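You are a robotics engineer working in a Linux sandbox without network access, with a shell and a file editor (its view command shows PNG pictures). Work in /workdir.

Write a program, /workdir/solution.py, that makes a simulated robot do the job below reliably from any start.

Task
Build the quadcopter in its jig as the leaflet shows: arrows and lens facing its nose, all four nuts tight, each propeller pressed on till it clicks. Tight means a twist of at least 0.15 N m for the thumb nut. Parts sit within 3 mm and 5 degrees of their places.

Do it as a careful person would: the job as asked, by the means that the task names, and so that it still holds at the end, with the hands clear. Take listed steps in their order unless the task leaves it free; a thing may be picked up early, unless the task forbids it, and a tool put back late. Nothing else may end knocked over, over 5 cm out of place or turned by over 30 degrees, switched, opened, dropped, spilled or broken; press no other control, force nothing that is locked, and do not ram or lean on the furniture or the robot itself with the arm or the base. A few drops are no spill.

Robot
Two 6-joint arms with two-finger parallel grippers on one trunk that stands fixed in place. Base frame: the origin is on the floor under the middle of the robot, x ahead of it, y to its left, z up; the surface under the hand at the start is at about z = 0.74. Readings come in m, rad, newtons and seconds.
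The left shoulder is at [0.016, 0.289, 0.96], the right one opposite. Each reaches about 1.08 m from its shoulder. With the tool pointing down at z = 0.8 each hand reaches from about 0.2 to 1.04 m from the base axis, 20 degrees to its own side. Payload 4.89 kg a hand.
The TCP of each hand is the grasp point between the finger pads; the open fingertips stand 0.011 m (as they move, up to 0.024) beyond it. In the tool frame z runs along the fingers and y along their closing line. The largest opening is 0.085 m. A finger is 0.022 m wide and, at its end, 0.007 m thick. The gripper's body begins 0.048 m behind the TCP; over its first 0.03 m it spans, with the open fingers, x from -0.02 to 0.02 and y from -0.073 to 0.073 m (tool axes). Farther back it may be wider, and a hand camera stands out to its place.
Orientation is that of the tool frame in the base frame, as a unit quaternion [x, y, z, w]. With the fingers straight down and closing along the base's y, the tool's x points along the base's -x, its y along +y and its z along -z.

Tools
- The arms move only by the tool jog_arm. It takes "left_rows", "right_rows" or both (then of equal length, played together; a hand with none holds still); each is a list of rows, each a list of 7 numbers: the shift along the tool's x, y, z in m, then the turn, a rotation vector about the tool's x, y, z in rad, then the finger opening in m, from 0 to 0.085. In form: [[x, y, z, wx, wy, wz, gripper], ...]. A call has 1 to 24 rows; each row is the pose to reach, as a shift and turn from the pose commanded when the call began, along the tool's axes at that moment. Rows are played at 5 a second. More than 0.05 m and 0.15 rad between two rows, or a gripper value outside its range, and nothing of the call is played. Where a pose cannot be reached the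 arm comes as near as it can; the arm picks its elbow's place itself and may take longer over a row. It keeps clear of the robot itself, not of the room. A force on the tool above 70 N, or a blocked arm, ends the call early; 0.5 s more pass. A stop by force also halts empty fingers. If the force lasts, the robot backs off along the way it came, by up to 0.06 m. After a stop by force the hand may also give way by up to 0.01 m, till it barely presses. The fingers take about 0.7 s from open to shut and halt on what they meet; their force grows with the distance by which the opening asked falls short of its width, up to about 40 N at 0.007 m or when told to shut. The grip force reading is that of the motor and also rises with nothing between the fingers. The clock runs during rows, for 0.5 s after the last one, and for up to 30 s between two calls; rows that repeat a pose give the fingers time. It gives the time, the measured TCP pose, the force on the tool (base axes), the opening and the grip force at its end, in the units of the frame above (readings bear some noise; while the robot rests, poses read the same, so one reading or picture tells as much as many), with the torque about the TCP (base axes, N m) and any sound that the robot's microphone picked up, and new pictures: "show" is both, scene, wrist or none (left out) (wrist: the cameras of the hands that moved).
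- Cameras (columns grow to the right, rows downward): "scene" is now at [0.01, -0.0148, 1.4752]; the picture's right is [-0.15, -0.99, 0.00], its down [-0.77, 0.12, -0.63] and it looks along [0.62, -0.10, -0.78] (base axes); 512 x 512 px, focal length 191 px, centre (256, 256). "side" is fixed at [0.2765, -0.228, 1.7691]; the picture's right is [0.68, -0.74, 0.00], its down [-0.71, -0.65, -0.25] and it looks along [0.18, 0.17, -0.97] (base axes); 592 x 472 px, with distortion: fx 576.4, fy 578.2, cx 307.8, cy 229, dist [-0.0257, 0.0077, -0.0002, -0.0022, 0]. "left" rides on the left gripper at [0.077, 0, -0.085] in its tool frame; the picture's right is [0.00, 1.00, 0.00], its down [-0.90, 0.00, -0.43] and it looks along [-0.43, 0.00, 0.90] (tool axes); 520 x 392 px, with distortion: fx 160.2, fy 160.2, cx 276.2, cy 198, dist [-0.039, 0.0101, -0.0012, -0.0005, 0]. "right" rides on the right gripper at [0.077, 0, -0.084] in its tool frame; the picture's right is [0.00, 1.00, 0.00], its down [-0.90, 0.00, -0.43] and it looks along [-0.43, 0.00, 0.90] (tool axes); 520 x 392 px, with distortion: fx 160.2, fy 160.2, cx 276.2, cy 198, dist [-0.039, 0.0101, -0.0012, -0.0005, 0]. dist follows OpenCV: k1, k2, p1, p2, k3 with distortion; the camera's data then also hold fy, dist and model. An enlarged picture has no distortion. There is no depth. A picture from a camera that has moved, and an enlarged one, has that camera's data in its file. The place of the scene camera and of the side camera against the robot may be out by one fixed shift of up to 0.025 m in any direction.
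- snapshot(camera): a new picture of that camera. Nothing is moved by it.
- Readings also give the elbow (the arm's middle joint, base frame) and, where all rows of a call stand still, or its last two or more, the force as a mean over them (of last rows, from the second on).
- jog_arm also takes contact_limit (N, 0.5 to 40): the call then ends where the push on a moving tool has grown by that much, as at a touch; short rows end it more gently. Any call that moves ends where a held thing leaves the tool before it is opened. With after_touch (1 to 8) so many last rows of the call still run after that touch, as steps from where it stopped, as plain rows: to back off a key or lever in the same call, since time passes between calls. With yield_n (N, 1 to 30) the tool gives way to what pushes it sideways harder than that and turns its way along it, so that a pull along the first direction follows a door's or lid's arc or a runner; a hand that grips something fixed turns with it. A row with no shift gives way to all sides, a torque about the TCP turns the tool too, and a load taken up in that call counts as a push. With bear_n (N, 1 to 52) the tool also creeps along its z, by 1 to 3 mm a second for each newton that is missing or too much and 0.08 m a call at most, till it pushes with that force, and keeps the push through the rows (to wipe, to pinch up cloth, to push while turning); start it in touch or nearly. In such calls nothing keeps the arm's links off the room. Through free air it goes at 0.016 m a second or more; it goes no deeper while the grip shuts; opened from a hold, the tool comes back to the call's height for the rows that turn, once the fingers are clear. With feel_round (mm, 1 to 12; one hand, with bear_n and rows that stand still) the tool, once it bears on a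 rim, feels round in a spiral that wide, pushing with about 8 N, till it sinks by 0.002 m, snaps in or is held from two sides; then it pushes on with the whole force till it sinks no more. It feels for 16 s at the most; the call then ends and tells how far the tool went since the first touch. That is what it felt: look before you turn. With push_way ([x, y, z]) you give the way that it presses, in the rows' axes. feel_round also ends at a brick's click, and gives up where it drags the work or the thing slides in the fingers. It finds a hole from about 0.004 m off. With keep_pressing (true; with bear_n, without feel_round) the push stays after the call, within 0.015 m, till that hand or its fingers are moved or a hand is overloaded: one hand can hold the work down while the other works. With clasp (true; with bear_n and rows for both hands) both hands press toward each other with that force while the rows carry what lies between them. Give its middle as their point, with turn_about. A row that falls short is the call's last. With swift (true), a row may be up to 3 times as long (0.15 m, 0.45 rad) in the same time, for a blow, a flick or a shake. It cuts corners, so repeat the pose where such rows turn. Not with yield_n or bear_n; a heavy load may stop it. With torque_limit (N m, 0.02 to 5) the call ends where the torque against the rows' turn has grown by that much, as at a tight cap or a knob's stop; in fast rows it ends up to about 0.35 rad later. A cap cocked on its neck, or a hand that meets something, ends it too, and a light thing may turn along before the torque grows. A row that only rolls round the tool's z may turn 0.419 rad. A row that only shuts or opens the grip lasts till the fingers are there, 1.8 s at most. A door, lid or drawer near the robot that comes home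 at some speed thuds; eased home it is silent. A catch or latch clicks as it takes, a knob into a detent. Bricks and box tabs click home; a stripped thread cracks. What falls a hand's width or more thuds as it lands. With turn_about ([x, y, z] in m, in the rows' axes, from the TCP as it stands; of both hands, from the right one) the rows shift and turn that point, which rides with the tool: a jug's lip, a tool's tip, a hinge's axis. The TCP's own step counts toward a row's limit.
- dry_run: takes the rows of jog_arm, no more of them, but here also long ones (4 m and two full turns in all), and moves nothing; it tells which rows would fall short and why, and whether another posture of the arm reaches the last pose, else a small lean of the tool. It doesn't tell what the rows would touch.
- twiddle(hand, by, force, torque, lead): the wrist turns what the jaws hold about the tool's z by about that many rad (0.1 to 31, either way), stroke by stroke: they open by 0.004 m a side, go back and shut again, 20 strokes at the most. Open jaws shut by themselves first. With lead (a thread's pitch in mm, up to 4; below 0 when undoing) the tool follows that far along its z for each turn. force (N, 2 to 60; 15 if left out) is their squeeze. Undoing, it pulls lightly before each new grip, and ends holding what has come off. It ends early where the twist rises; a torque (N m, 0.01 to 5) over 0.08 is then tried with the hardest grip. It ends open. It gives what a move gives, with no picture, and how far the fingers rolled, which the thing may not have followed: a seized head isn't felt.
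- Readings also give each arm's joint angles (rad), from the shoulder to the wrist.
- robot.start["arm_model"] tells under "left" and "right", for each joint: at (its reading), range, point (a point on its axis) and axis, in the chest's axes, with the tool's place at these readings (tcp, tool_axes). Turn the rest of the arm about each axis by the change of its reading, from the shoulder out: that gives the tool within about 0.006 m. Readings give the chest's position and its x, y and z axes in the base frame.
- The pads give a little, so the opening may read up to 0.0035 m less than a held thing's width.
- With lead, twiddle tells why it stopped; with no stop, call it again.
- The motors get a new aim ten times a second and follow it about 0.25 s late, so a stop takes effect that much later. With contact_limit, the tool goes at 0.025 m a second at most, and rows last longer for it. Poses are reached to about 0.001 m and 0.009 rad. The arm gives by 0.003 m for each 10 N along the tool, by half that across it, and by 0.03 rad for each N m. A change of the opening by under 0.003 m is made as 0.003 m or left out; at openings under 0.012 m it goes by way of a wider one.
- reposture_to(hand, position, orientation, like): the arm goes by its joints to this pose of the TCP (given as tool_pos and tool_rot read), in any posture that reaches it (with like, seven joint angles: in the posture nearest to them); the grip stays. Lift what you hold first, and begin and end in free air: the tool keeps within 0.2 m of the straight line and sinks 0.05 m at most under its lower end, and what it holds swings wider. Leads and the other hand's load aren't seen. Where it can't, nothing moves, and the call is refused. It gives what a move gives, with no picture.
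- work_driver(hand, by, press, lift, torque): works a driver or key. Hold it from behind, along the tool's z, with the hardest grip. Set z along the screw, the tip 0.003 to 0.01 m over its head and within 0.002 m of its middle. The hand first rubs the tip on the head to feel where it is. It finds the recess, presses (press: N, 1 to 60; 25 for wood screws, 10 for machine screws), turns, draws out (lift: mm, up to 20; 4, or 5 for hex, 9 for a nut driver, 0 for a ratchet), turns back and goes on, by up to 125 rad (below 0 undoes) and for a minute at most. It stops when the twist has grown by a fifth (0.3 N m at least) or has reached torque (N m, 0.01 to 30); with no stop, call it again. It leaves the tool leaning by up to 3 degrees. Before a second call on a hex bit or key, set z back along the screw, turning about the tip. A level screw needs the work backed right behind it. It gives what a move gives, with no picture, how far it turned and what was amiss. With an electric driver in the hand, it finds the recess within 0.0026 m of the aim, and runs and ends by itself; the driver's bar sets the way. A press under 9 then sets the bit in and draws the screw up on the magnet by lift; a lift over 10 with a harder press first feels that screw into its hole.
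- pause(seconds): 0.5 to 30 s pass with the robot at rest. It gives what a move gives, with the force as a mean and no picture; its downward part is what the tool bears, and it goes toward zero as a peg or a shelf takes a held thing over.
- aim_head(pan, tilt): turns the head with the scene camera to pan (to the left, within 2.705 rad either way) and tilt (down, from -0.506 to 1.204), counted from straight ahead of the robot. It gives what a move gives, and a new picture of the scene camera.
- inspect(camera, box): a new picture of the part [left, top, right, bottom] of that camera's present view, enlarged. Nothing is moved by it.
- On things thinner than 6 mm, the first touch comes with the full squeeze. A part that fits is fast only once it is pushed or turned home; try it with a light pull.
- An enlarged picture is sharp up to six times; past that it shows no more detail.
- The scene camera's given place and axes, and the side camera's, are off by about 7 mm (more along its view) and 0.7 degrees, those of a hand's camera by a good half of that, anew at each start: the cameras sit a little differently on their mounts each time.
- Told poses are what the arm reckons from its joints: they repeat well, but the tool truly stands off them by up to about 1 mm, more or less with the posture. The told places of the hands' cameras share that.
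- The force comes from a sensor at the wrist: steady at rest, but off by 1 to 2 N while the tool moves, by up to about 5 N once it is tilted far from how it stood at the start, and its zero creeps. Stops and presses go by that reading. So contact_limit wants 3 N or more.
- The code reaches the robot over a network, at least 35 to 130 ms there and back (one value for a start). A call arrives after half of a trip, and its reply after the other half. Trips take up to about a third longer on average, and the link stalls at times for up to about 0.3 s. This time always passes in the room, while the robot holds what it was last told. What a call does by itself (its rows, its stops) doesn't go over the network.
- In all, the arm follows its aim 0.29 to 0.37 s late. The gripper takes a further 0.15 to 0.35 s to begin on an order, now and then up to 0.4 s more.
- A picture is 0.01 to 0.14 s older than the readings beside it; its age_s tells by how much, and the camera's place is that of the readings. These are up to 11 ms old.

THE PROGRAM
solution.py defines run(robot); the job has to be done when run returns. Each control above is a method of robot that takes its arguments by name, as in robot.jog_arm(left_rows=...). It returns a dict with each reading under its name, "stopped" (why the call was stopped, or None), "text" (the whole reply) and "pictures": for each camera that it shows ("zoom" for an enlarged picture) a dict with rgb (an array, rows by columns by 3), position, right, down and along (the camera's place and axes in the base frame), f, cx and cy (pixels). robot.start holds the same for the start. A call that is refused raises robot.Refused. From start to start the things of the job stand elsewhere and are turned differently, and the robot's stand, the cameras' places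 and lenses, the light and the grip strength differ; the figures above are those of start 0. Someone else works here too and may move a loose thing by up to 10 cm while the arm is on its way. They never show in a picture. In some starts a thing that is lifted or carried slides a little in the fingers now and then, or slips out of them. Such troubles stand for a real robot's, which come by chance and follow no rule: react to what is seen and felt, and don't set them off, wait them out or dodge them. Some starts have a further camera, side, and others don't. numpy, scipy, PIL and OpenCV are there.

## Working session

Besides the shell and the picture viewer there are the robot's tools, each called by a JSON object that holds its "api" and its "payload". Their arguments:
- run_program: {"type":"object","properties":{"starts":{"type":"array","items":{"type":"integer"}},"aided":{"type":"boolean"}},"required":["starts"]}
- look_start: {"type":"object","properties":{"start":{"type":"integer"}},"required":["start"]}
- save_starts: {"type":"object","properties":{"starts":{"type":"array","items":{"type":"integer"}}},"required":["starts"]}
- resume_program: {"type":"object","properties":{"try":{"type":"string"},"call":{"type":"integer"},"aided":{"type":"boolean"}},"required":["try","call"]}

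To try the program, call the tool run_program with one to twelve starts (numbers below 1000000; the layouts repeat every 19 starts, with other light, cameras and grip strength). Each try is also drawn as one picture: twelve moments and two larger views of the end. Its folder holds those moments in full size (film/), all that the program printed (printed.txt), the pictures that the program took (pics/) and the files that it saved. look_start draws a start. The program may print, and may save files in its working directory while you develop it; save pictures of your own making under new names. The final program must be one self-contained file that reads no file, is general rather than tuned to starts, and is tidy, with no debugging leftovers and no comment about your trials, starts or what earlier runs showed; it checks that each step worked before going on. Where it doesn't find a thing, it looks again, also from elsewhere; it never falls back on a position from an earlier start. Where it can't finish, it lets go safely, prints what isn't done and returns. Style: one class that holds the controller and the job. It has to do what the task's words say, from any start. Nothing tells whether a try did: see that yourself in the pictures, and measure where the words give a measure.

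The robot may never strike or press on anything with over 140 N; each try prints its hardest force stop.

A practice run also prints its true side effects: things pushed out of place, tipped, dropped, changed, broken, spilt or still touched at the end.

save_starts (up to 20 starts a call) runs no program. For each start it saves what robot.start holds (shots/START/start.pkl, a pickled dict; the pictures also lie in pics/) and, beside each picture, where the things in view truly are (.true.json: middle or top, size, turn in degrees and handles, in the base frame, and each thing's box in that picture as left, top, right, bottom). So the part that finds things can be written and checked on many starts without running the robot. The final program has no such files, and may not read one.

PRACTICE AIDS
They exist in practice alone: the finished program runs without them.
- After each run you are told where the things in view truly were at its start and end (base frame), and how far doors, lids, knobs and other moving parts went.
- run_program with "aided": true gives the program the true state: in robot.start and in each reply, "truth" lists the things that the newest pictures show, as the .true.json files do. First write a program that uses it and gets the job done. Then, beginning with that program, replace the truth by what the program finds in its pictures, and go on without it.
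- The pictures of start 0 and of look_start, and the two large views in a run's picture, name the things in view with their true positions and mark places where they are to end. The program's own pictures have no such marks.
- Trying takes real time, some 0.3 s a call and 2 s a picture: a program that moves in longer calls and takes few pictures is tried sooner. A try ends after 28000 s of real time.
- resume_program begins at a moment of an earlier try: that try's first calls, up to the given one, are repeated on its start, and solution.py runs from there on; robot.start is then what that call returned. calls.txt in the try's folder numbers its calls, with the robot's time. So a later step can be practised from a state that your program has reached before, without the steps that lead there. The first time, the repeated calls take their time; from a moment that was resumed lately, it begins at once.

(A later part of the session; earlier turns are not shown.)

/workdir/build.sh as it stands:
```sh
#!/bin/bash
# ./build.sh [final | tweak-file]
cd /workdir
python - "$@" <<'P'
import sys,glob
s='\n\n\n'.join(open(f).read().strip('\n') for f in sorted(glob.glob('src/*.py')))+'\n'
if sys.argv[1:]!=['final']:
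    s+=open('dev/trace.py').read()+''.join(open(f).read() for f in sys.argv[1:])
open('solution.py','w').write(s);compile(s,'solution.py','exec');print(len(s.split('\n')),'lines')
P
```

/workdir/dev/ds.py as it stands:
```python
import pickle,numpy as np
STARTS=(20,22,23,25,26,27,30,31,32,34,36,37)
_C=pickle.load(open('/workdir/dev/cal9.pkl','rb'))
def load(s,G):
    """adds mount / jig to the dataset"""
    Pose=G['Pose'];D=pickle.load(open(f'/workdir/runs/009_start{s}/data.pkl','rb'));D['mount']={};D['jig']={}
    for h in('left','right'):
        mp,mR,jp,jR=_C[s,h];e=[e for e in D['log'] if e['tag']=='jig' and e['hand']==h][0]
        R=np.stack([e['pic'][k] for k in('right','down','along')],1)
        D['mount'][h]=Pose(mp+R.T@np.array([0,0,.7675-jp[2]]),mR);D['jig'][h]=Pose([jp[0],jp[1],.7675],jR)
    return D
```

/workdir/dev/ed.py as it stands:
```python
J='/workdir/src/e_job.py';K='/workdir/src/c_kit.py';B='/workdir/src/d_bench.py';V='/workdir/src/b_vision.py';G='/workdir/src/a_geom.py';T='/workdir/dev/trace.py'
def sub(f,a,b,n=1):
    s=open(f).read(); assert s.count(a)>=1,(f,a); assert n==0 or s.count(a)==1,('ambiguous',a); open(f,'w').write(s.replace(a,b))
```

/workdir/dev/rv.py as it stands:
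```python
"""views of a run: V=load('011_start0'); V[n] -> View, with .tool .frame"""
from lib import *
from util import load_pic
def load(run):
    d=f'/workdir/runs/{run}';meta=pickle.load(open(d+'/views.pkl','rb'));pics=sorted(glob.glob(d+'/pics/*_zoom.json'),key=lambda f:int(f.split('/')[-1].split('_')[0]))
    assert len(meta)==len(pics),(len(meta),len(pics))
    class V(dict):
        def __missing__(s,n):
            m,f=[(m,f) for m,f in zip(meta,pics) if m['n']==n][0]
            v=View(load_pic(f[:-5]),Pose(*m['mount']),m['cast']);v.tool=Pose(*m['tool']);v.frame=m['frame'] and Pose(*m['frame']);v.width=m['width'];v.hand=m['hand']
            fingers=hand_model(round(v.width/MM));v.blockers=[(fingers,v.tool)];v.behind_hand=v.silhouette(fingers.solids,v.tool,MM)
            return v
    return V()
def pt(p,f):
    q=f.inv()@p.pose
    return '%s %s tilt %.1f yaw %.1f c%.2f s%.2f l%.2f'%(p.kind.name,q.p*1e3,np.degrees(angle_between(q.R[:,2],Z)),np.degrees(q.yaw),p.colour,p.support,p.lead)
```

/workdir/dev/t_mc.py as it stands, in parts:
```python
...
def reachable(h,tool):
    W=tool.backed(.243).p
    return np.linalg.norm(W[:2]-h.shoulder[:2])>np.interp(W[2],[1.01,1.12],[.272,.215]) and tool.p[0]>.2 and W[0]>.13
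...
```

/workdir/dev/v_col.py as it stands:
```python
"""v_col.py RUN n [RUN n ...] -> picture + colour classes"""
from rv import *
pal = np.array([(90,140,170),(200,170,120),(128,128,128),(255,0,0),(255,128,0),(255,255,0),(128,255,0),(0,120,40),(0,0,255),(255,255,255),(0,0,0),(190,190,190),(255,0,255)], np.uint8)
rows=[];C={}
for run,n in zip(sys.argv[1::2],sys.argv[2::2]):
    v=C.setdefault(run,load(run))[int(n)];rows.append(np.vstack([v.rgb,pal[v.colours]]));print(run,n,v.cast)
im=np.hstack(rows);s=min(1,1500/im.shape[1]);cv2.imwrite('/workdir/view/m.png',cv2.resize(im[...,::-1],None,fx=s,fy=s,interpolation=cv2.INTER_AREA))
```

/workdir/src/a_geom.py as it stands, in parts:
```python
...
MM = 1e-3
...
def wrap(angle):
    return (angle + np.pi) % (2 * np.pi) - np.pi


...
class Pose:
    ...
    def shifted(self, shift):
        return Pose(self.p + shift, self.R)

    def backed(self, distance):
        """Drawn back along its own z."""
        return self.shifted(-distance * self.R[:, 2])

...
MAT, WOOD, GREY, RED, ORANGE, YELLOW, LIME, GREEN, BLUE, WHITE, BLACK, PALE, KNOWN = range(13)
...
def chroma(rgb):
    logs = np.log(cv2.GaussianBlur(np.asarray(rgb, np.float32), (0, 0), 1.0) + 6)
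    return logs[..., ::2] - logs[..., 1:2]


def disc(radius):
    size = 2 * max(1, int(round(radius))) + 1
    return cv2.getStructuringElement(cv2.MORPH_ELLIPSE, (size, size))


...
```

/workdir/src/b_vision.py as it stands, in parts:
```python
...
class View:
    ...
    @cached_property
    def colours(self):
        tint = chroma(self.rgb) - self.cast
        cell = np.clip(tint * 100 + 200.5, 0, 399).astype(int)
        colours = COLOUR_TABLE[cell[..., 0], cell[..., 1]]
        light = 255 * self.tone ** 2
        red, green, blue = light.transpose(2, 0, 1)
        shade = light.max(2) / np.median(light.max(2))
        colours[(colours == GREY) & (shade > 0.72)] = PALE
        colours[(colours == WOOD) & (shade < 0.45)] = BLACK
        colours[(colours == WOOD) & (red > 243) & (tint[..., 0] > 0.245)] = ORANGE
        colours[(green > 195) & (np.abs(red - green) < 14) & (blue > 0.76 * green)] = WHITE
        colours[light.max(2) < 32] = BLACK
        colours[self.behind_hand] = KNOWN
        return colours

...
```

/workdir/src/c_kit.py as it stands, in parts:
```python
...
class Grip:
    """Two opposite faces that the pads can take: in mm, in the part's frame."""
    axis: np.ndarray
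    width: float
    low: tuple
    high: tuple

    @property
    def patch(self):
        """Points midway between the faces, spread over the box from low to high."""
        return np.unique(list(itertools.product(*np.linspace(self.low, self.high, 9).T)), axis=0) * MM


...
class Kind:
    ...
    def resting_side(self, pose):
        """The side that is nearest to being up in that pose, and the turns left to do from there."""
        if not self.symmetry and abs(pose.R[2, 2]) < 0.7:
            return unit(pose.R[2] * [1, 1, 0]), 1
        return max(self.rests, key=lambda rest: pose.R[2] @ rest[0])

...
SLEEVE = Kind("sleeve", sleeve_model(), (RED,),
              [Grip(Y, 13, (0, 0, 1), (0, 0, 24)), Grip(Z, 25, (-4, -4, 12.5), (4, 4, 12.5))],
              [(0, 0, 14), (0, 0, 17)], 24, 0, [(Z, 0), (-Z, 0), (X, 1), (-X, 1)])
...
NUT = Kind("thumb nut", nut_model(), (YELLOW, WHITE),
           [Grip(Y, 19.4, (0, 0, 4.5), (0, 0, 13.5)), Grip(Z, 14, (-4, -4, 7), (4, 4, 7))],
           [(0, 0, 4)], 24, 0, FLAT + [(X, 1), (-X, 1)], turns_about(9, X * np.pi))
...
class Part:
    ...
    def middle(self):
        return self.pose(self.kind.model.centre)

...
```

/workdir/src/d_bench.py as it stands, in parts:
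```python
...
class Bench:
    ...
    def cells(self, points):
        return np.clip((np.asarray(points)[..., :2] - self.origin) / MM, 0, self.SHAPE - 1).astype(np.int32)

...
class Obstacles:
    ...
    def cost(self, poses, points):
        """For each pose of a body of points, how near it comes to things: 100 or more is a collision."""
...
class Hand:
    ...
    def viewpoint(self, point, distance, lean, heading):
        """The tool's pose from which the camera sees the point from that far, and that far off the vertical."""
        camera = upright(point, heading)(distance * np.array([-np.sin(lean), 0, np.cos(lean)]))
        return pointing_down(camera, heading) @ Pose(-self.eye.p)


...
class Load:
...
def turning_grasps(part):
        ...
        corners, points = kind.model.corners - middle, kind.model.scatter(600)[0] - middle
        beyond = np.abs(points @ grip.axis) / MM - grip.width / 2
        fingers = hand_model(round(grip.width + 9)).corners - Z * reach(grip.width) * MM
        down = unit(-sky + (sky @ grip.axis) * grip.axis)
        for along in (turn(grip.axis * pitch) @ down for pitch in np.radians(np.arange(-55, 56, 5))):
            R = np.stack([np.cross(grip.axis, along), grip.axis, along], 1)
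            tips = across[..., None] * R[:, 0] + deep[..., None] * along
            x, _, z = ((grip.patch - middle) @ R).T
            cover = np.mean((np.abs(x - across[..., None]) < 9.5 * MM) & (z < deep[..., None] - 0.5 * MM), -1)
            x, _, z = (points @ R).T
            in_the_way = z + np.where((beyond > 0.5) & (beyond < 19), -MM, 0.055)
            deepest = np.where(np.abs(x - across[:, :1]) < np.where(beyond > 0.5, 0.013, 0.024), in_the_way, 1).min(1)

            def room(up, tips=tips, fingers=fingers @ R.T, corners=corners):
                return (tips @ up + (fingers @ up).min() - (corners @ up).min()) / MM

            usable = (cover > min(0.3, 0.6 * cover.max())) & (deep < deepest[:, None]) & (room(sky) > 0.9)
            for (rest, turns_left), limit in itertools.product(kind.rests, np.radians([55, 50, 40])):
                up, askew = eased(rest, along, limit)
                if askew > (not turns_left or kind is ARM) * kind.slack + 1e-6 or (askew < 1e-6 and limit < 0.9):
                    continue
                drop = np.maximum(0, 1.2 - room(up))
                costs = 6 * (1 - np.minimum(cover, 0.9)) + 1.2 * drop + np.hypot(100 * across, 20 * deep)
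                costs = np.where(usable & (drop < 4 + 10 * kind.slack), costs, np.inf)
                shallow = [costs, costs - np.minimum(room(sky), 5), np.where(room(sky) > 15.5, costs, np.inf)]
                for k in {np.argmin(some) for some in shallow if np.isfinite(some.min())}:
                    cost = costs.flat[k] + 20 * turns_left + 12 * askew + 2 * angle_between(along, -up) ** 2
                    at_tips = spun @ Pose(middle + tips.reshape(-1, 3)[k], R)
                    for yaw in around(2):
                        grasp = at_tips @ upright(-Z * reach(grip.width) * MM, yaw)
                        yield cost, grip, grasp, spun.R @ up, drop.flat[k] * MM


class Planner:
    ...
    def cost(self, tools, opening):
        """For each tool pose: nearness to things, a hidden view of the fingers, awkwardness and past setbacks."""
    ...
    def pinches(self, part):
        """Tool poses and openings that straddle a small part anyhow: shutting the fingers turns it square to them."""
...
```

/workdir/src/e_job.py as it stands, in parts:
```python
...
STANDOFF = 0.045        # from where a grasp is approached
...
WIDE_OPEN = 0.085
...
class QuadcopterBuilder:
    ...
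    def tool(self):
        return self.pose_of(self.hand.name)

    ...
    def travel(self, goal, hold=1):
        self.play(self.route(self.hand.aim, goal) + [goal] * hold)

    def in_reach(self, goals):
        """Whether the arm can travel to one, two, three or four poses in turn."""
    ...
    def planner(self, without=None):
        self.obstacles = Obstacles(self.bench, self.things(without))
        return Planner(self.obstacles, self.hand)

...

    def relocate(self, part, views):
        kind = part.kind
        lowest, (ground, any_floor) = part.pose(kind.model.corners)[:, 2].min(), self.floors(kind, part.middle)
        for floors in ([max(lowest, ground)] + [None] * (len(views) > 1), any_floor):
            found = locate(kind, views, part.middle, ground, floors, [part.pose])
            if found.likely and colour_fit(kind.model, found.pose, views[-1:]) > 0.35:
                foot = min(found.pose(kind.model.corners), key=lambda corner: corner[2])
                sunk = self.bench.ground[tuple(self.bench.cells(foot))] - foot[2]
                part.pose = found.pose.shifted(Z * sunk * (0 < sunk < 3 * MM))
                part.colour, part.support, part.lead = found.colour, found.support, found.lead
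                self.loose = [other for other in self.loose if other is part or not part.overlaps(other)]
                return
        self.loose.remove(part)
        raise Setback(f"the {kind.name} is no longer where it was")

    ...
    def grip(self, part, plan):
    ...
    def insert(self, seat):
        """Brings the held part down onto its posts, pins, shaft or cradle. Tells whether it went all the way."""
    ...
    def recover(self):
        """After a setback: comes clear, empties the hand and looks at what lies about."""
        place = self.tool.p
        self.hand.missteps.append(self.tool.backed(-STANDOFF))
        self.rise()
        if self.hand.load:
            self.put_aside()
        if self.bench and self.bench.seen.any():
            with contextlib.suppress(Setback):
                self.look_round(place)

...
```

View /workdir/view/m.png

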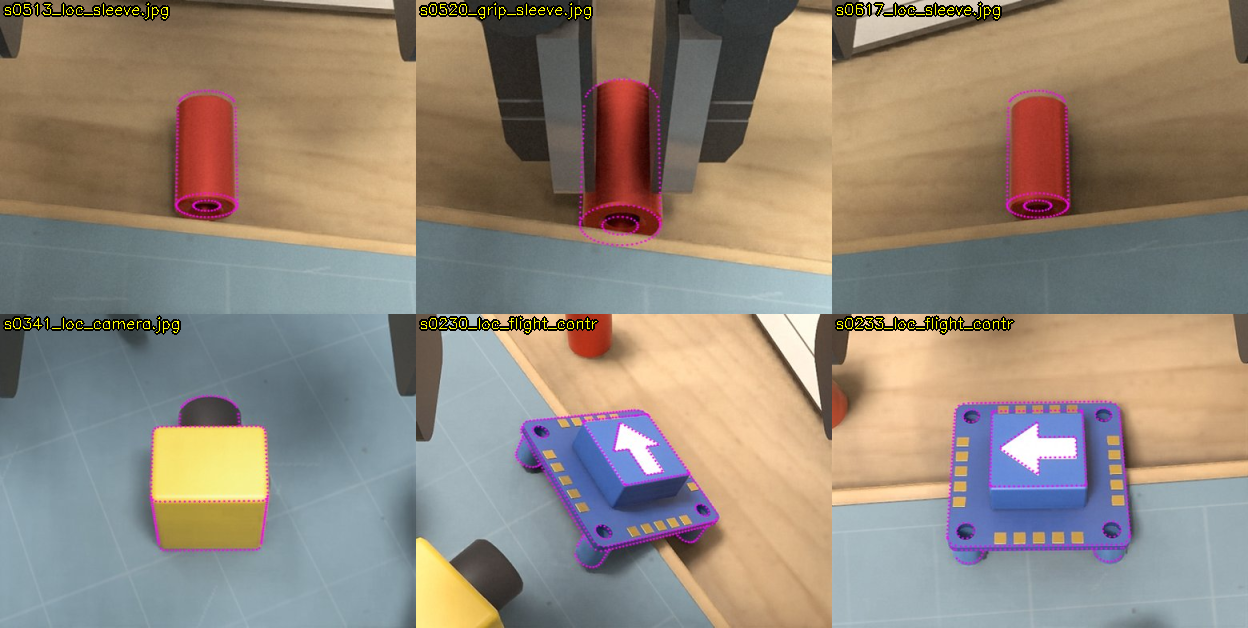

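```bash
cd /workdir && grep -E " c3(49|5[0-9]|6[0-5]) " runs/017_start143/log.txt | cut -c1-150 | head -8;  grep -E " c2(4[4-9]|5[0-9]) " runs/017_start148/log.txt | cut -c1-150 | head -8; cat dev/t_mc.py | head -50; cat dev/lib.py
```

```text
 546.6 c349  !! SETBACK in grip : the camera was not gripped squarely
 546.6 c349  RECOVER; last located camera [-38.2 -125.8 -13.5] tilt 0.0 yaw -112.1 c1.37 s0.50 l0.21
 553.5 c354    identify [ -91.4 -140.9   -5.5] camera [-89.7 -140.1 -13.2] tilt 0.1 yaw -112.3 c1.44 s0.35 l0.06
 553.5 c354  == camera
 556.2 c356    WORK r [ 0.2 -0.2] [-1.   0.   0.3  0.3]
 556.2 c356    chose right camera [-89.7 -140.1 -13.2] tilt 0.1 yaw -112.3 c1.44 s0.35 l0.06
 564.4 c359    reloc 1 camera [-90.0 -140.1 -11.9] tilt 0.1 yaw -112.1 c1.58 s0.52 l0.07
 564.4 c361    identify [-202.6 -117.8   -5.5] no: top plate [-215.1 -91.7 7.0] tilt 179.9 yaw -0.1 c0.33 s0.27 l0.06
 349.6 c244  !! SETBACK in grip : the flight controller was not gripped squarely
 349.6 c244  RECOVER; last located flight controller [152.1 -122.3 -18.8] tilt 27.1 yaw 86.6 c0.85 s0.57 l0.10
 354.3 c249    identify [ 157.7 -199.4   -5.5] flight controller [158.8 -199.8 -17.7] tilt 26.9 yaw 6.6 c0.85 s0.52 l0.14
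 354.3 c250    identify [152.8  24.9  -5.5] no: thumb nut [184.2 38.1 -3.5] tilt 90.0 yaw -53.2 c0.04 s0.11 l0.09
 354.3 c251    identify [ 151.8 -113.4   -5.5] no: thumb nut [141.5 -112.5 -17.9] tilt 90.0 yaw 89.6 c-0.81 s0.45 l0.04
 354.3 c252    identify [ 187.9 -104.3   -5.5] no: thumb nut [195.9 -111.0 -17.3] tilt 90.0 yaw 74.1 c-0.99 s0.13 l0.00
 354.3 c252  == flight controller
 359.6 c254    WORK r [ 0.4 -0.3] [-0.3  0.4 -0.1  0.5]
from t_plan import *
import t_plan
def reachable(h,tool):
    W=tool.backed(.243).p
    return np.linalg.norm(W[:2]-h.shoulder[:2])>np.interp(W[2],[1.01,1.12],[.272,.215]) and tool.p[0]>.2 and W[0]>.13
def trial(kind,up,rng,jx,where):
    frame=upright([jx,rng.uniform(-.12,.08),.7675]);bench=Bench(frame);bench.seen[:]=True
    t_plan.frame=frame
    yaw=rng.uniform(0,2*np.pi);gap=rng.uniform(.3,12) if where=='edge' else rng.uniform(12,30)
    y=rng.uniform(-330,330);sx=rng.choice([-1,1]) if where=='edge' else -1
    pose=rest(kind,up,[0,y],yaw,bench.table_level)
    c=pose(kind.model.points);c=c[c[:,2]<bench.mat_level+.0005]
    pose=pose.shifted(X*(sx*(153+gap)*MM-(sx*np.min(sx*(c[:,0]-frame.p[0])))))
    part=Part(kind,pose);h=mkhand(*(('left',1) if part.middle[1]>0 else ('right',-1)));h.frame=frame
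    O=Obstacles(bench,[(FRAME.model,frame)]);P=Planner(O,h)
    seat=[s for s in leaflet_steps() if s.kind is kind][0]
    t=time.time()
    pl=P.to_seat(part,frame@seat.pose_at(seat.height))
    ok=lambda p:reachable(h,p.pick) and reachable(h,p.target@p.grasp) and O.cost([e.backed(d) for e in(p.pick,p.target@p.grasp) for d in(.022,.045)],hull(p.opening)).max()<100
    good=[p for p in pl if ok(p)]
    if not good: good=[p for p in P.to_bench(part,O.free_sites(kind.model.radius,part.middle,[])) if ok(p)]
    return part,gap,(min(good,key=lambda p:p.cost) if good else None),time.time()-t,h
if __name__=='__main__':
  N=int(sys.argv[1]);t48=np.array([np.sin(.846),0,np.cos(.846)])
  cases=[(NUT,Z),(NUT,-Z),(NUT,X),(NUT,t48),(SLEEVE,Z),(SLEEVE,X),(CAMERA,Z),(CAMERA,-Z),(CAMERA,X),(CAMERA,Y),(CAMERA,turn(-Y*.85)@Z),(ESC,Z)]
  for kind,up in [cases[int(a)] for a in sys.argv[2:]] or cases:
    for where,jx in(('edge',.52),('body',.41)):
        rng=np.random.default_rng(1);R=[trial(kind,up,rng,jx,where) for _ in range(N)]
        print(kind.name,up,where,'ok %d/%d'%(sum(r[2] is not None for r in R),N),'direct',sum(bool(r[2] and r[2].fits) for r in R),'t %.1f'%np.max([r[3] for r in R]),
              'fails(gap,x,y)',[(round(r[1]),round(float(r[0].middle[0]),2),round(float(r[0].middle[1]),2)) for r in R if not r[2]][:6],flush=True)
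import sys,time,glob;sys.path.insert(0,'/workdir/dev')
import pickle,numpy as np,cv2
from util import save,montage
for _f in sorted(glob.glob('/workdir/src/*.py')): exec(compile(open(_f).read(),_f,'exec'))
np.set_printoptions(linewidth=200,precision=2,suppress=True)
import ds
PAL=np.array([(90,140,170),(200,170,120),(128,128,128),(255,0,0),(255,128,0),(255,255,0),(128,255,0),(0,120,40),(0,0,255),(255,255,255),(0,0,0),(190,190,190),(255,0,255)],np.uint8)
def dsload(s):
    D=ds.load(s,globals());D['cast']={}
    for h in('left','right'):
        e=[e for e in D['log'] if e['tag']=='jig' and e['hand']==h][0]
        D['cast'][h]=np.median(chroma(e['pic']['rgb']).reshape(-1,2),0)-MAT_CHROMA
    D['view']=lambda e:View(e['pic'],D['mount'][e['hand']],D['cast'][e['hand']])
    return D
def overlay(v,items,gam=.8,flip=True):
    im=(255*(v.rgb/255.)**gam).astype(np.uint8).copy()
    for model,pose in items:
        idx=model.visible(pose.inv()(v.camera.p))
        for p in np.clip(v.pixels(pose(model.points[idx])),-999,999): cv2.circle(im,(int(round(p[0]*16)),int(round(p[1]*16))),14,(255,0,255),-1,cv2.LINE_AA,4)
    return im[::-1,::-1].copy() if flip else im
def small(im,k): return cv2.resize(im,None,fx=k,fy=k,interpolation=cv2.INTER_AREA)
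```

```bash
cd /workdir && cat > dev/lowcol.py <<'E'
import re,glob,collections,sys
C=collections.defaultdict(list)
for f in sorted(glob.glob('/workdir/runs/01[4-9]_start*/log.txt')+glob.glob('/workdir/runs/02*_start*/log.txt')):
    for l in open(f):
        m=re.search(r' c(\d+) +(reloc \d|examine \w+|RECOVER; last located) ([a-z ]+) \[(.*?)\] tilt ([\d.]+) yaw ([-\d.]+) c([-\d.]+) s([\d.]+)',l)
        if m and float(m[7])<.6 and float(m[8])>(.3 if 'prop' in m[3] or 'arm' in m[3] else .4): C[m[3]].append((float(m[7]),f.split('/')[-2],m[1],m[2][:5],m[4],m[5],m[6],m[8]))
if __name__=='__main__':
  for k,v in C.items():
    print(k,len(v));seen=set()
    for e in sorted(v):
        if e[1] not in seen and len(seen)<7: seen.add(e[1]);print('   ',*e)
E
python dev/lowcol.py
```

```text
sleeve 36
    0.36 017_start145 389 RECOV 92.1 161.7 -13.6 0.0 -0.3 0.53
    0.41 014_start90 312 exami 25.7 26.2 6.0 0.1 -0.9 0.47
    0.41 016_start128 328 exami 27.4 26.9 6.0 0.0 30.3 0.49
    0.43 014_start82 358 exami 26.6 26.3 6.0 0.0 60.0 0.47
    0.45 016_start132 419 exami 26.5 26.2 6.0 0.0 30.3 0.49
    0.46 015_start106 540 exami 25.7 27.7 6.0 0.0 16.4 0.48
    0.47 016_start120 316 exami 27.4 26.9 6.0 0.1 58.5 0.53
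thumb nut 9
    -0.44 017_start150 895 RECOV -166.0 -162.1 -27.5 0.1 -0.0 0.85
    -0.33 017_start145 575 RECOV -167.6 -102.3 -28.1 0.0 -0.3 0.88
    -0.05 014_start86 80 RECOV 74.1 -74.1 -15.4 0.0 0.1 0.43
    0.35 016_start125 609 RECOV -5.5 147.4 -3.3 90.1 120.0 0.45
    0.59 015_start106 743 reloc -189.7 -19.4 -13.5 179.9 0.8 0.74
orange propeller 5
    0.35 017_start136 684 RECOV 2.0 -256.3 -4.6 0.0 89.6 0.36
    0.57 017_start149 735 reloc 2.2 -256.3 -4.6 0.1 89.7 0.36
camera 2
    -0.09 017_start150 378 RECOV 117.1 -190.3 -2.5 89.9 55.4 0.52
```

```bash
cd /workdir/dev && python v_col.py 017_start145 389 016_start128 328 014_start82 358 016_start132 419 015_start106 540 016_start120 316 >/dev/null
```

```text
(no output)
```

View /workdir/view/m.png

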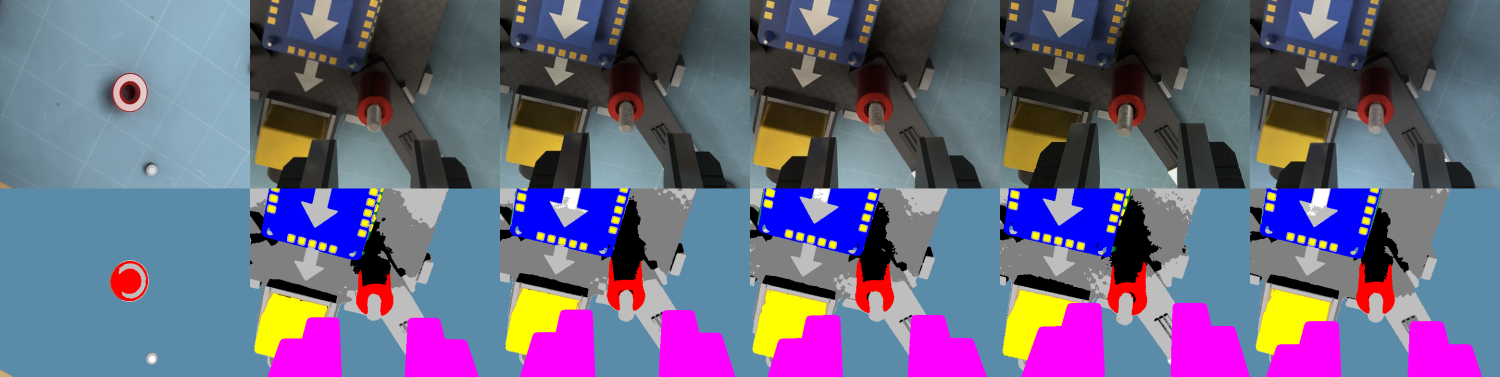

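```bash
cd /workdir/dev && cat > t_wood.py <<'E'
from rv import *
for run in sorted(r.split('/')[-1] for r in glob.glob('/workdir/runs/01[567]_start*')):
    meta=pickle.load(open(f'/workdir/runs/{run}/views.pkl','rb'));V=load(run);out=[]
    L=open(f'/workdir/runs/{run}/log.txt').read()
    for hand in('right','left'):
        ns=[m['n'] for m in meta if m['hand']==hand and m['frame'] is not None][:40:4];A=[]
        for n in ns:
            v=V[n];t=chroma(v.rgb)-v.cast;c=v.colours;light=255*v.tone**2;shade=light.max(2)/np.median(light.max(2))
            far=cv2.dilate(np.isin(c,(ORANGE,RED,YELLOW)).astype(np.uint8),disc(25))==0
            w=(cv2.erode((c==WOOD).astype(np.uint8),disc(4))>0)&far
            A.append(np.c_[t[w],shade[w],light[w][:,0]])
        A=np.concatenate(A)
        if len(A)>500:
            b=A[A[:,3]>190];k=b[:,0]+.8*b[:,1]
            out.append('%s n%d k50 %.3f k99 %.3f t0_99 %.2f flip %.3f'%(hand[0],len(b),*(np.percentile(k,[50,99]) if len(b) else (0,0)),np.percentile(b[:,0],99) if len(b) else 0,np.mean((k>.05)&(b[:,0]>.25)) if len(b) else 0))
    print(run[4:],*out,sep=' | ')
E
python t_wood.py 2>&1 | cut -c1-150
```

```text
start100 | r n159329 k50 -0.017 k99 0.007 t0_99 0.24 flip 0.000 | l n134590 k50 -0.025 k99 -0.004 t0_99 0.25 flip 0.000
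start102 | r n157761 k50 -0.018 k99 0.005 t0_99 0.23 flip 0.000 | l n157540 k50 -0.028 k99 -0.002 t0_99 0.24 flip 0.000
start103 | r n213891 k50 -0.008 k99 0.018 t0_99 0.23 flip 0.000 | l n91574 k50 -0.025 k99 -0.007 t0_99 0.25 flip 0.000
start104 | r n219397 k50 -0.034 k99 0.001 t0_99 0.23 flip 0.000 | l n147375 k50 -0.024 k99 0.061 t0_99 0.33 flip 0.030
start106 | r n126760 k50 -0.017 k99 0.009 t0_99 0.23 flip 0.000 | l n134782 k50 -0.024 k99 -0.008 t0_99 0.25 flip 0.000
start108 | r n127794 k50 -0.027 k99 0.003 t0_99 0.23 flip 0.000 | l n96991 k50 -0.026 k99 -0.006 t0_99 0.24 flip 0.000
start109 | r n241346 k50 -0.037 k99 -0.000 t0_99 0.23 flip 0.000 | l n187392 k50 -0.051 k99 -0.017 t0_99 0.23 flip 0.000
start110 | r n245619 k50 -0.028 k99 0.005 t0_99 0.24 flip 0.000 | l n232006 k50 -0.027 k99 0.030 t0_99 0.30 flip 0.000
start112 | r n104292 k50 -0.017 k99 0.003 t0_99 0.24 flip 0.000 | l n66576 k50 -0.022 k99 -0.007 t0_99 0.24 flip 0.000
start113 | r n289230 k50 -0.030 k99 0.003 t0_99 0.24 flip 0.000 | l n271920 k50 -0.037 k99 0.034 t0_99 0.30 flip 0.003
start95 | r n165811 k50 -0.034 k99 0.010 t0_99 0.26 flip 0.000 | l n158258 k50 -0.035 k99 -0.009 t0_99 0.26 flip 0.000
start96 | r n270710 k50 -0.027 k99 -0.004 t0_99 0.24 flip 0.000 | l n38580 k50 -0.033 k99 -0.009 t0_99 0.25 flip 0.000
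start114 | r n40653 k50 -0.019 k99 0.005 t0_99 0.23 flip 0.000 | l n152965 k50 -0.029 k99 -0.010 t0_99 0.25 flip 0.000
start115 | r n274337 k50 -0.030 k99 -0.004 t0_99 0.24 flip 0.000 | l n139524 k50 -0.037 k99 -0.013 t0_99 0.24 flip 0.000
start117 | r n214722 k50 -0.022 k99 -0.001 t0_99 0.24 flip 0.000 | l n89607 k50 -0.028 k99 -0.005 t0_99 0.25 flip 0.000
start118 | r n129314 k50 -0.018 k99 0.017 t0_99 0.24 flip 0.000 | l n190153 k50 -0.028 k99 -0.013 t0_99 0.24 flip 0.000
start120 | r n156922 k50 -0.024 k99 0.006 t0_99 0.24 flip 0.000 | l n118257 k50 -0.028 k99 -0.002 t0_99 0.25 flip 0.000
start121 | r n152980 k50 -0.028 k99 -0.004 t0_99 0.24 flip 0.000 | l n52140 k50 -0.030 k99 -0.015 t0_99 0.24 flip 0.000
start122 | r n287505 k50 -0.031 k99 0.015 t0_99 0.25 flip 0.000 | l n272899 k50 -0.042 k99 0.016 t0_99 0.30 flip 0.000
start125 | r n366443 k50 -0.007 k99 0.018 t0_99 0.24 flip 0.000 | l n356019 k50 -0.025 k99 -0.002 t0_99 0.25 flip 0.000
start126 | r n86263 k50 -0.013 k99 0.010 t0_99 0.24 flip 0.000 | l n89823 k50 -0.016 k99 0.004 t0_99 0.24 flip 0.000
start128 | r n147511 k50 -0.023 k99 0.004 t0_99 0.24 flip 0.000 | l n84989 k50 -0.022 k99 -0.007 t0_99 0.25 flip 0.000
start131 | r n87014 k50 -0.011 k99 0.015 t0_99 0.24 flip 0.000 | l n104561 k50 -0.025 k99 0.015 t0_99 0.27 flip 0.000
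start132 | r n214335 k50 -0.046 k99 -0.013 t0_99 0.23 flip 0.000 | l n221890 k50 -0.053 k99 -0.010 t0_99 0.23 flip 0.000
start133 | r n112527 k50 -0.026 k99 -0.002 t0_99 0.23 flip 0.000 | l n166763 k50 -0.029 k99 -0.006 t0_99 0.25 flip 0.000
start135 | r n29827 k50 -0.032 k99 -0.008 t0_99 0.23 flip 0.000 | l n50364 k50 -0.026 k99 0.003 t0_99 0.25 flip 0.000
start136 | r n195372 k50 -0.043 k99 -0.011 t0_99 0.23 flip 0.000 | l n178856 k50 -0.031 k99 -0.004 t0_99 0.26 flip 0.000
start138 | r n169262 k50 -0.035 k99 -0.006 t0_99 0.24 flip 0.000 | l n340143 k50 -0.042 k99 -0.014 t0_99 0.23 flip 0.000
start141 | r n309392 k50 -0.032 k99 -0.003 t0_99 0.24 flip 0.000 | l n128098 k50 -0.032 k99 -0.013 t0_99 0.25 flip 0.000
start142 | r n134907 k50 -0.028 k99 -0.002 t0_99 0.23 flip 0.000 | l n36477 k50 -0.026 k99 0.037 t0_99 0.31 flip 0.000
start143 | r n218866 k50 -0.034 k99 -0.003 t0_99 0.23 flip 0.000 | l n183075 k50 -0.047 k99 -0.007 t0_99 0.24 flip 0.000
start145 | r n417891 k50 -0.039 k99 -0.012 t0_99 0.24 flip 0.000 | l n279004 k50 -0.045 k99 -0.013 t0_99 0.23 flip 0.000
start146 | r n91699 k50 -0.017 k99 0.014 t0_99 0.24 flip 0.000 | l n173075 k50 -0.032 k99 -0.006 t0_99 0.25 flip 0.000
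start148 | r n356377 k50 -0.025 k99 0.033 t0_99 0.28 flip 0.001 | l n286739 k50 -0.041 k99 0.039 t0_99 0.30 flip 0.000
start149 | r n64976 k50 -0.042 k99 -0.008 t0_99 0.23 flip 0.000 | l n542498 k50 -0.043 k99 -0.003 t0_99 0.23 flip 0.000
start150 | r n294544 k50 -0.041 k99 0.005 t0_99 0.27 flip 0.000 | l n185943 k50 -0.053 k99 -0.008 t0_99 0.25 flip 0.000
```

```bash
cd /workdir && cp -r src old/src_017 && python - <<'E'
import sys; sys.path.insert(0,'dev')
from ed import *
sub(V,'''    def colours(self):
        tint = chroma''','''    def colours(self):
        """Each pixel's colour, allowing for shade, glare and overexposure."""
        tint = chroma''')
sub(V,'''        shade = light.max(2) / np.median(light.max(2))
''','''        peak, redness = light.max(2), tint[..., 0]
        shade = peak / np.median(peak)
        glossy = (red > 243) | (red > 200) & (redness + 0.8 * tint[..., 1] > 0.05)
''')
sub(V,'''        colours[(colours == WOOD) & (red > 243) & (tint[..., 0] > 0.245)] = ORANGE
        colours[(green > 195) & (np.abs(red - green) < 14) & (blue > 0.76 * green)] = WHITE
        colours[light.max(2) < 32] = BLACK
''','''        colours[(colours == WOOD) & glossy & (redness > 0.245)] = ORANGE
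        colours[np.isin(colours, (LIME, GREEN)) & (red > 235)] = YELLOW
        colours[(colours == PALE) & (peak > 230)] = WHITE
        colours[(green > 195) & (np.abs(red - green) < 14) & (blue > 0.76 * green)] = WHITE
        colours[(peak < 32) & (redness < 0.4)] = BLACK
''')
sub(K,'''    low: tuple
    high: tuple

    @property''','''    low: tuple
    high: tuple
    bite: float = 0.5   # how far the fingertips have to reach past a point to hold it

    @property''')
sub(K,'Grip(Y, 13, (0, 0, 1), (0, 0, 24))','Grip(Y, 13, (0, 0, 1), (0, 0, 24), 2.5)')
sub(K,'Grip(Y, 19.4, (0, 0, 4.5), (0, 0, 13.5))','Grip(Y, 19.4, (0, 0, 4.5), (0, 0, 13.5), 2)')
sub(B,'(z < deep[..., None] - 0.5 * MM), -1)','(z < deep[..., None] - grip.bite * MM), -1)')
sub(J,'''                foot = min(found.pose(kind.model.corners), key=lambda corner: corner[2])
                sunk = self.bench.ground[tuple(self.bench.cells(foot))] - foot[2]
                part.pose = found.pose.shifted(Z * sunk * (0 < sunk < 3 * MM))
                part.colour, part.support, part.lead = found.colour, found.support, found.lead
''','''                part.pose = self.grounded(found, views[-1])
                part.colour, part.support, part.lead = found.colour, found.support, found.lead
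''')
sub(J,'''    def relocate(self, part, views):
''','''    def grounded(self, part, view):
        """A part's pose, slid along the line of sight onto the bench where it nearly rests there."""
        foot = min(part.pose(part.kind.model.corners), key=lambda corner: corner[2])
        sunk, sight = self.bench.ground[tuple(self.bench.cells(foot))] - foot[2], part.middle - view.camera.p
        level = part.pose.R[2] @ part.kind.resting_side(part.pose)[0] > 0.999
        return part.pose.shifted(sight / sight[2] * sunk) if -4.5 * MM * level < sunk < 3 * MM else part.pose

    def relocate(self, part, views):
''')
sub(J,'''        self.hand.missteps.append(self.tool.backed(-STANDOFF))
''','''        self.hand.missteps += [self.tool, self.tool.backed(-STANDOFF)]
''')
E
cd dev; python v_col.py 017_start145 389 016_start128 328 017_start150 378 017_start150 420 017_start150 895 017_start145 539 017_start136 675 >/dev/null; sed -n '/def stand_to_see/,/raise/p' ../src/e_job.py
```

```text
    def stand_to_see(self, point, distance, lean, heading):
        """Brings the camera over a point, from as near to that side as the things about allow."""
        options = [(self.hand.viewpoint(point, distance + rise, max(lean, least), heading + yaw),
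                    abs(wrap(yaw)) + 20 * rise + least)
                   for yaw in around(12) for rise in (0, 0.05) for least in (0, 0.4)]
        costs = self.planner().cost([pose for pose, _ in options], WIDE_OPEN) + [cost for _, cost in options]
        for k in np.argsort(costs)[:12]:
            if self.in_reach([options[k][0]]):
                return self.travel(options[k][0])
        raise Setback("there is no place to look from")
```

View /workdir/view/m.png

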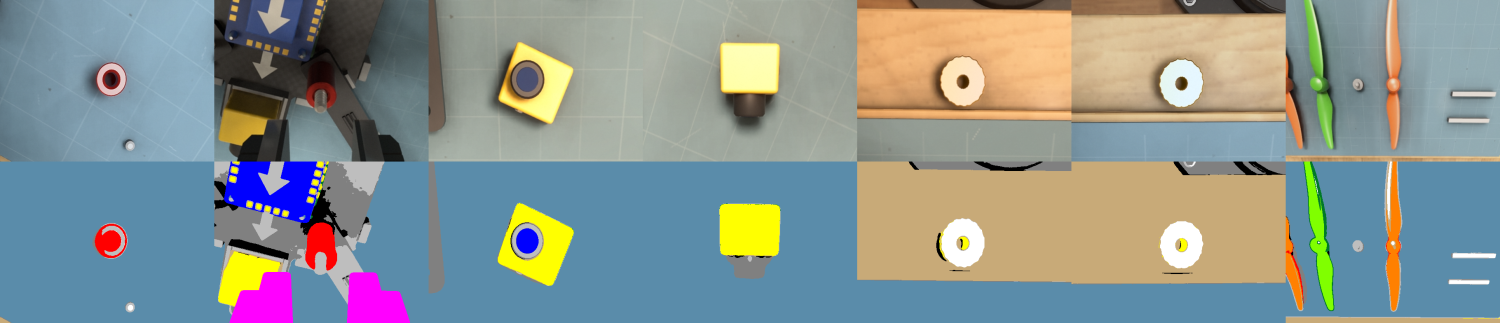

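```bash
cd /workdir && python - <<'E'
import sys; sys.path.insert(0,'dev')
from ed import *
sub(J,'''        """Brings the camera over a point, from as near to that side as the things about allow."""
        options = [(self.hand.viewpoint(point, distance + rise, max(lean, least), heading + yaw),
                    abs(wrap(yaw)) + 20 * rise + least)
                   for yaw in around(12) for rise in (0, 0.05) for least in (0, 0.4)]
        costs = self.planner().cost([pose for pose, _ in options], WIDE_OPEN) + [cost for _, cost in options]
        for k in np.argsort(costs)[:12]:
            if self.in_reach([options[k][0]]):
                return self.travel(options[k][0])
''','''        """Brings the camera over a point, as near to that side as it can, but not to where a look has failed."""
        hand, ways = self.hand, list(itertools.product(around(12), (0, 0.05), (0, 0.4)))
        tools = [hand.viewpoint(point, distance + rise, max(lean, least), heading + yaw) for yaw, rise, least in ways]
        costs = self.planner().cost(tools, WIDE_OPEN) + [abs(wrap(yaw)) + 20 * rise + least for yaw, rise, least in ways]
        for misstep in hand.missteps:
            costs += [np.linalg.norm(tool(hand.eye.p) - misstep(hand.eye.p)) < 0.02 for tool in tools]
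        for k in np.argsort(costs)[:12]:
            if self.in_reach([tools[k]]):
                return self.travel(tools[k])
''')
E
cd dev; (python t_mc.py 24 5 2 3 > /tmp/a.txt 2>&1 &  sed 's#/workdir/src/#/workdir/old/src_017/#' lib.py > /tmp/lib.py; mkdir -p /tmp/o; cp /tmp/lib.py t_mc.py t_plan.py /tmp/o/; sed -i 's#sys.path.insert(0,./workdir/dev.)#sys.path.append("/workdir/dev")#' /tmp/o/lib.py; cd /tmp/o; python t_mc.py 24 5 2 3 > /tmp/b.txt 2>&1; wait); echo new; cut -c1-220 /tmp/a.txt; echo old; cut -c1-220 /tmp/b.txt
```

```text
new
sleeve [1. 0. 0.] edge ok 17/24 direct 0 t 1.1 fails(gap,x,y) [(3, 0.69, 0.27), (3, 0.68, 0.22), (0, 0.68, 0.07), (4, 0.69, -0.16), (5, 0.35, -0.08), (5, 0.69, -0.31)]
sleeve [1. 0. 0.] body ok 24/24 direct 0 t 1.2 fails(gap,x,y) []
thumb nut [1. 0. 0.] edge ok 21/24 direct 0 t 1.3 fails(gap,x,y) [(0, 0.68, 0.07), (4, 0.69, -0.16), (5, 0.35, -0.08)]
thumb nut [1. 0. 0.] body ok 24/24 direct 0 t 1.3 fails(gap,x,y) []
thumb nut [0.75 0.   0.66] edge ok 13/24 direct 0 t 1.1 fails(gap,x,y) [(5, 0.35, -0.0), (7, 0.35, -0.23), (9, 0.35, -0.22), (7, 0.35, 0.28), (3, 0.69, 0.22), (0, 0.68, 0.07)]
thumb nut [0.75 0.   0.66] body ok 24/24 direct 0 t 1.2 fails(gap,x,y) []
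old
sleeve [1. 0. 0.] edge ok 19/24 direct 0 t 1.1 fails(gap,x,y) [(3, 0.68, 0.22), (0, 0.68, 0.07), (4, 0.69, -0.16), (5, 0.35, -0.08), (5, 0.69, -0.31)]
sleeve [1. 0. 0.] body ok 24/24 direct 0 t 1.2 fails(gap,x,y) []
thumb nut [1. 0. 0.] edge ok 21/24 direct 0 t 1.3 fails(gap,x,y) [(0, 0.68, 0.07), (4, 0.69, -0.16), (5, 0.35, -0.08)]
thumb nut [1. 0. 0.] body ok 24/24 direct 0 t 1.4 fails(gap,x,y) []
thumb nut [0.75 0.   0.66] edge ok 13/24 direct 0 t 1.2 fails(gap,x,y) [(5, 0.35, -0.0), (7, 0.35, -0.23), (9, 0.35, -0.22), (7, 0.35, 0.28), (3, 0.69, 0.22), (0, 0.68, 0.07)]
thumb nut [0.75 0.   0.66] body ok 24/24 direct 0 t 1.2 fails(gap,x,y) []
```

```bash
cd /workdir && python - <<'E'
import sys; sys.path.insert(0,'dev')
from ed import *
sub(B,'''                shallow = [costs, costs - np.minimum(room(sky), 5), np.where(room(sky) > 15.5, costs, np.inf)]
                for k in {np.argmin(some) for some in shallow if np.isfinite(some.min())}:
''','''                choices = [costs, costs - np.minimum(room(sky), 5)]
                choices += [np.where(some, costs, np.inf) for some in (room(sky) > 15.5, across > 0.0065, across < -0.0065)]
                for k in {np.argmin(some) for some in choices if np.isfinite(some.min())}:
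''')
E
cd dev; python - <<'E'
s=open('t_mc.py').read()
s=s.replace("time.time()-t,h\n","time.time()-t,h,(0 if good else len([1 for tl,o in P.pinches(part) if reachable(h,tl)]))\n")
s=s.replace("(round(r[1]),round(float(r[0].middle[0]),2),round(float(r[0].middle[1]),2))","(round(r[1]),round(float(r[0].middle[0]),2),r[5])").replace("fails(gap,x,y)","fails(gap,x,pinches)").replace("[:6]","[:12]").replace("(('edge',.52),('body',.41))","(('edge',.52),)")
open('t_mc.py','w').write(s)
E
(python t_mc.py 30 5 2 3 1 0 > /tmp/a.txt 2>&1 & python t_mc.py 30 4 6 7 8 9 10 11 > /tmp/b.txt 2>&1; wait); cut -c1-260 /tmp/a.txt /tmp/b.txt
```

```text
sleeve [1. 0. 0.] edge ok 28/30 direct 0 t 1.4 fails(gap,x,pinches) [(4, 0.69, 12), (6, 0.69, 12)]
thumb nut [1. 0. 0.] edge ok 30/30 direct 0 t 1.4 fails(gap,x,pinches) []
thumb nut [0.75 0.   0.66] edge ok 14/30 direct 0 t 1.4 fails(gap,x,pinches) [(5, 0.35, 12), (7, 0.35, 12), (9, 0.35, 12), (7, 0.35, 12), (3, 0.69, 12), (0, 0.68, 12), (4, 0.69, 12), (3, 0.35, 12), (5, 0.35, 12), (5, 0.69, 12), (7, 0.69, 12), (3, 0.69, 12)]
thumb nut [-0. -0. -1.] edge ok 30/30 direct 0 t 1.4 fails(gap,x,pinches) []
thumb nut [0. 0. 1.] edge ok 30/30 direct 19 t 1.3 fails(gap,x,pinches) []
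sleeve [0. 0. 1.] edge ok 30/30 direct 30 t 0.5 fails(gap,x,pinches) []
camera [0. 0. 1.] edge ok 30/30 direct 9 t 1.1 fails(gap,x,pinches) []
camera [-0. -0. -1.] edge ok 30/30 direct 0 t 1.4 fails(gap,x,pinches) []
camera [1. 0. 0.] edge ok 30/30 direct 0 t 1.4 fails(gap,x,pinches) []
camera [0. 1. 0.] edge ok 30/30 direct 0 t 2.4 fails(gap,x,pinches) []
camera [-0.75  0.    0.66] edge ok 30/30 direct 8 t 1.1 fails(gap,x,pinches) []
speed controller [0. 0. 1.] edge ok 30/30 direct 30 t 0.0 fails(gap,x,pinches) []
```

```bash
cd /workdir && ./build.sh final && python dev/lint.py; awk 'length>120{print FILENAME":"FNR": "$0}' src/*.py
```

```text
2123 lines
unused def run
2123 lines; >120: 2 >130: 0 max 124
src/d_bench.py:259:                 choices += [np.where(some, costs, np.inf) for some in (room(sky) > 15.5, across > 0.0065, across < -0.0065)]
src/e_job.py:215:         costs = self.planner().cost(tools, WIDE_OPEN) + [abs(wrap(yaw)) + 20 * rise + least for yaw, rise, least in ways]
```

```bash
cd /workdir && python - <<'E'
import sys; sys.path.insert(0,'dev')
from ed import *
sub(B,'''                choices = [costs, costs - np.minimum(room(sky), 5)]
                choices += [np.where(some, costs, np.inf) for some in (room(sky) > 15.5, across > 0.0065, across < -0.0065)]
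''','''                evasive = (room(sky) > 15.5, across > 6.5 * MM, across < -6.5 * MM)
                choices = [costs, costs - np.minimum(room(sky), 5)] + [np.where(way, costs, np.inf) for way in evasive]
''')
sub(J,'''        costs = self.planner().cost(tools, WIDE_OPEN) + [abs(wrap(yaw)) + 20 * rise + least for yaw, rise, least in ways]
''','''        costs = self.planner().cost(tools, WIDE_OPEN)
        costs += [abs(wrap(yaw)) + 20 * rise + least for yaw, rise, least in ways]
''')
E
./build.sh final && python dev/lint.py; ./build.sh
```

```text
2124 lines
unused def run
2124 lines; >120: 0 >130: 0 max 120
2230 lines
```

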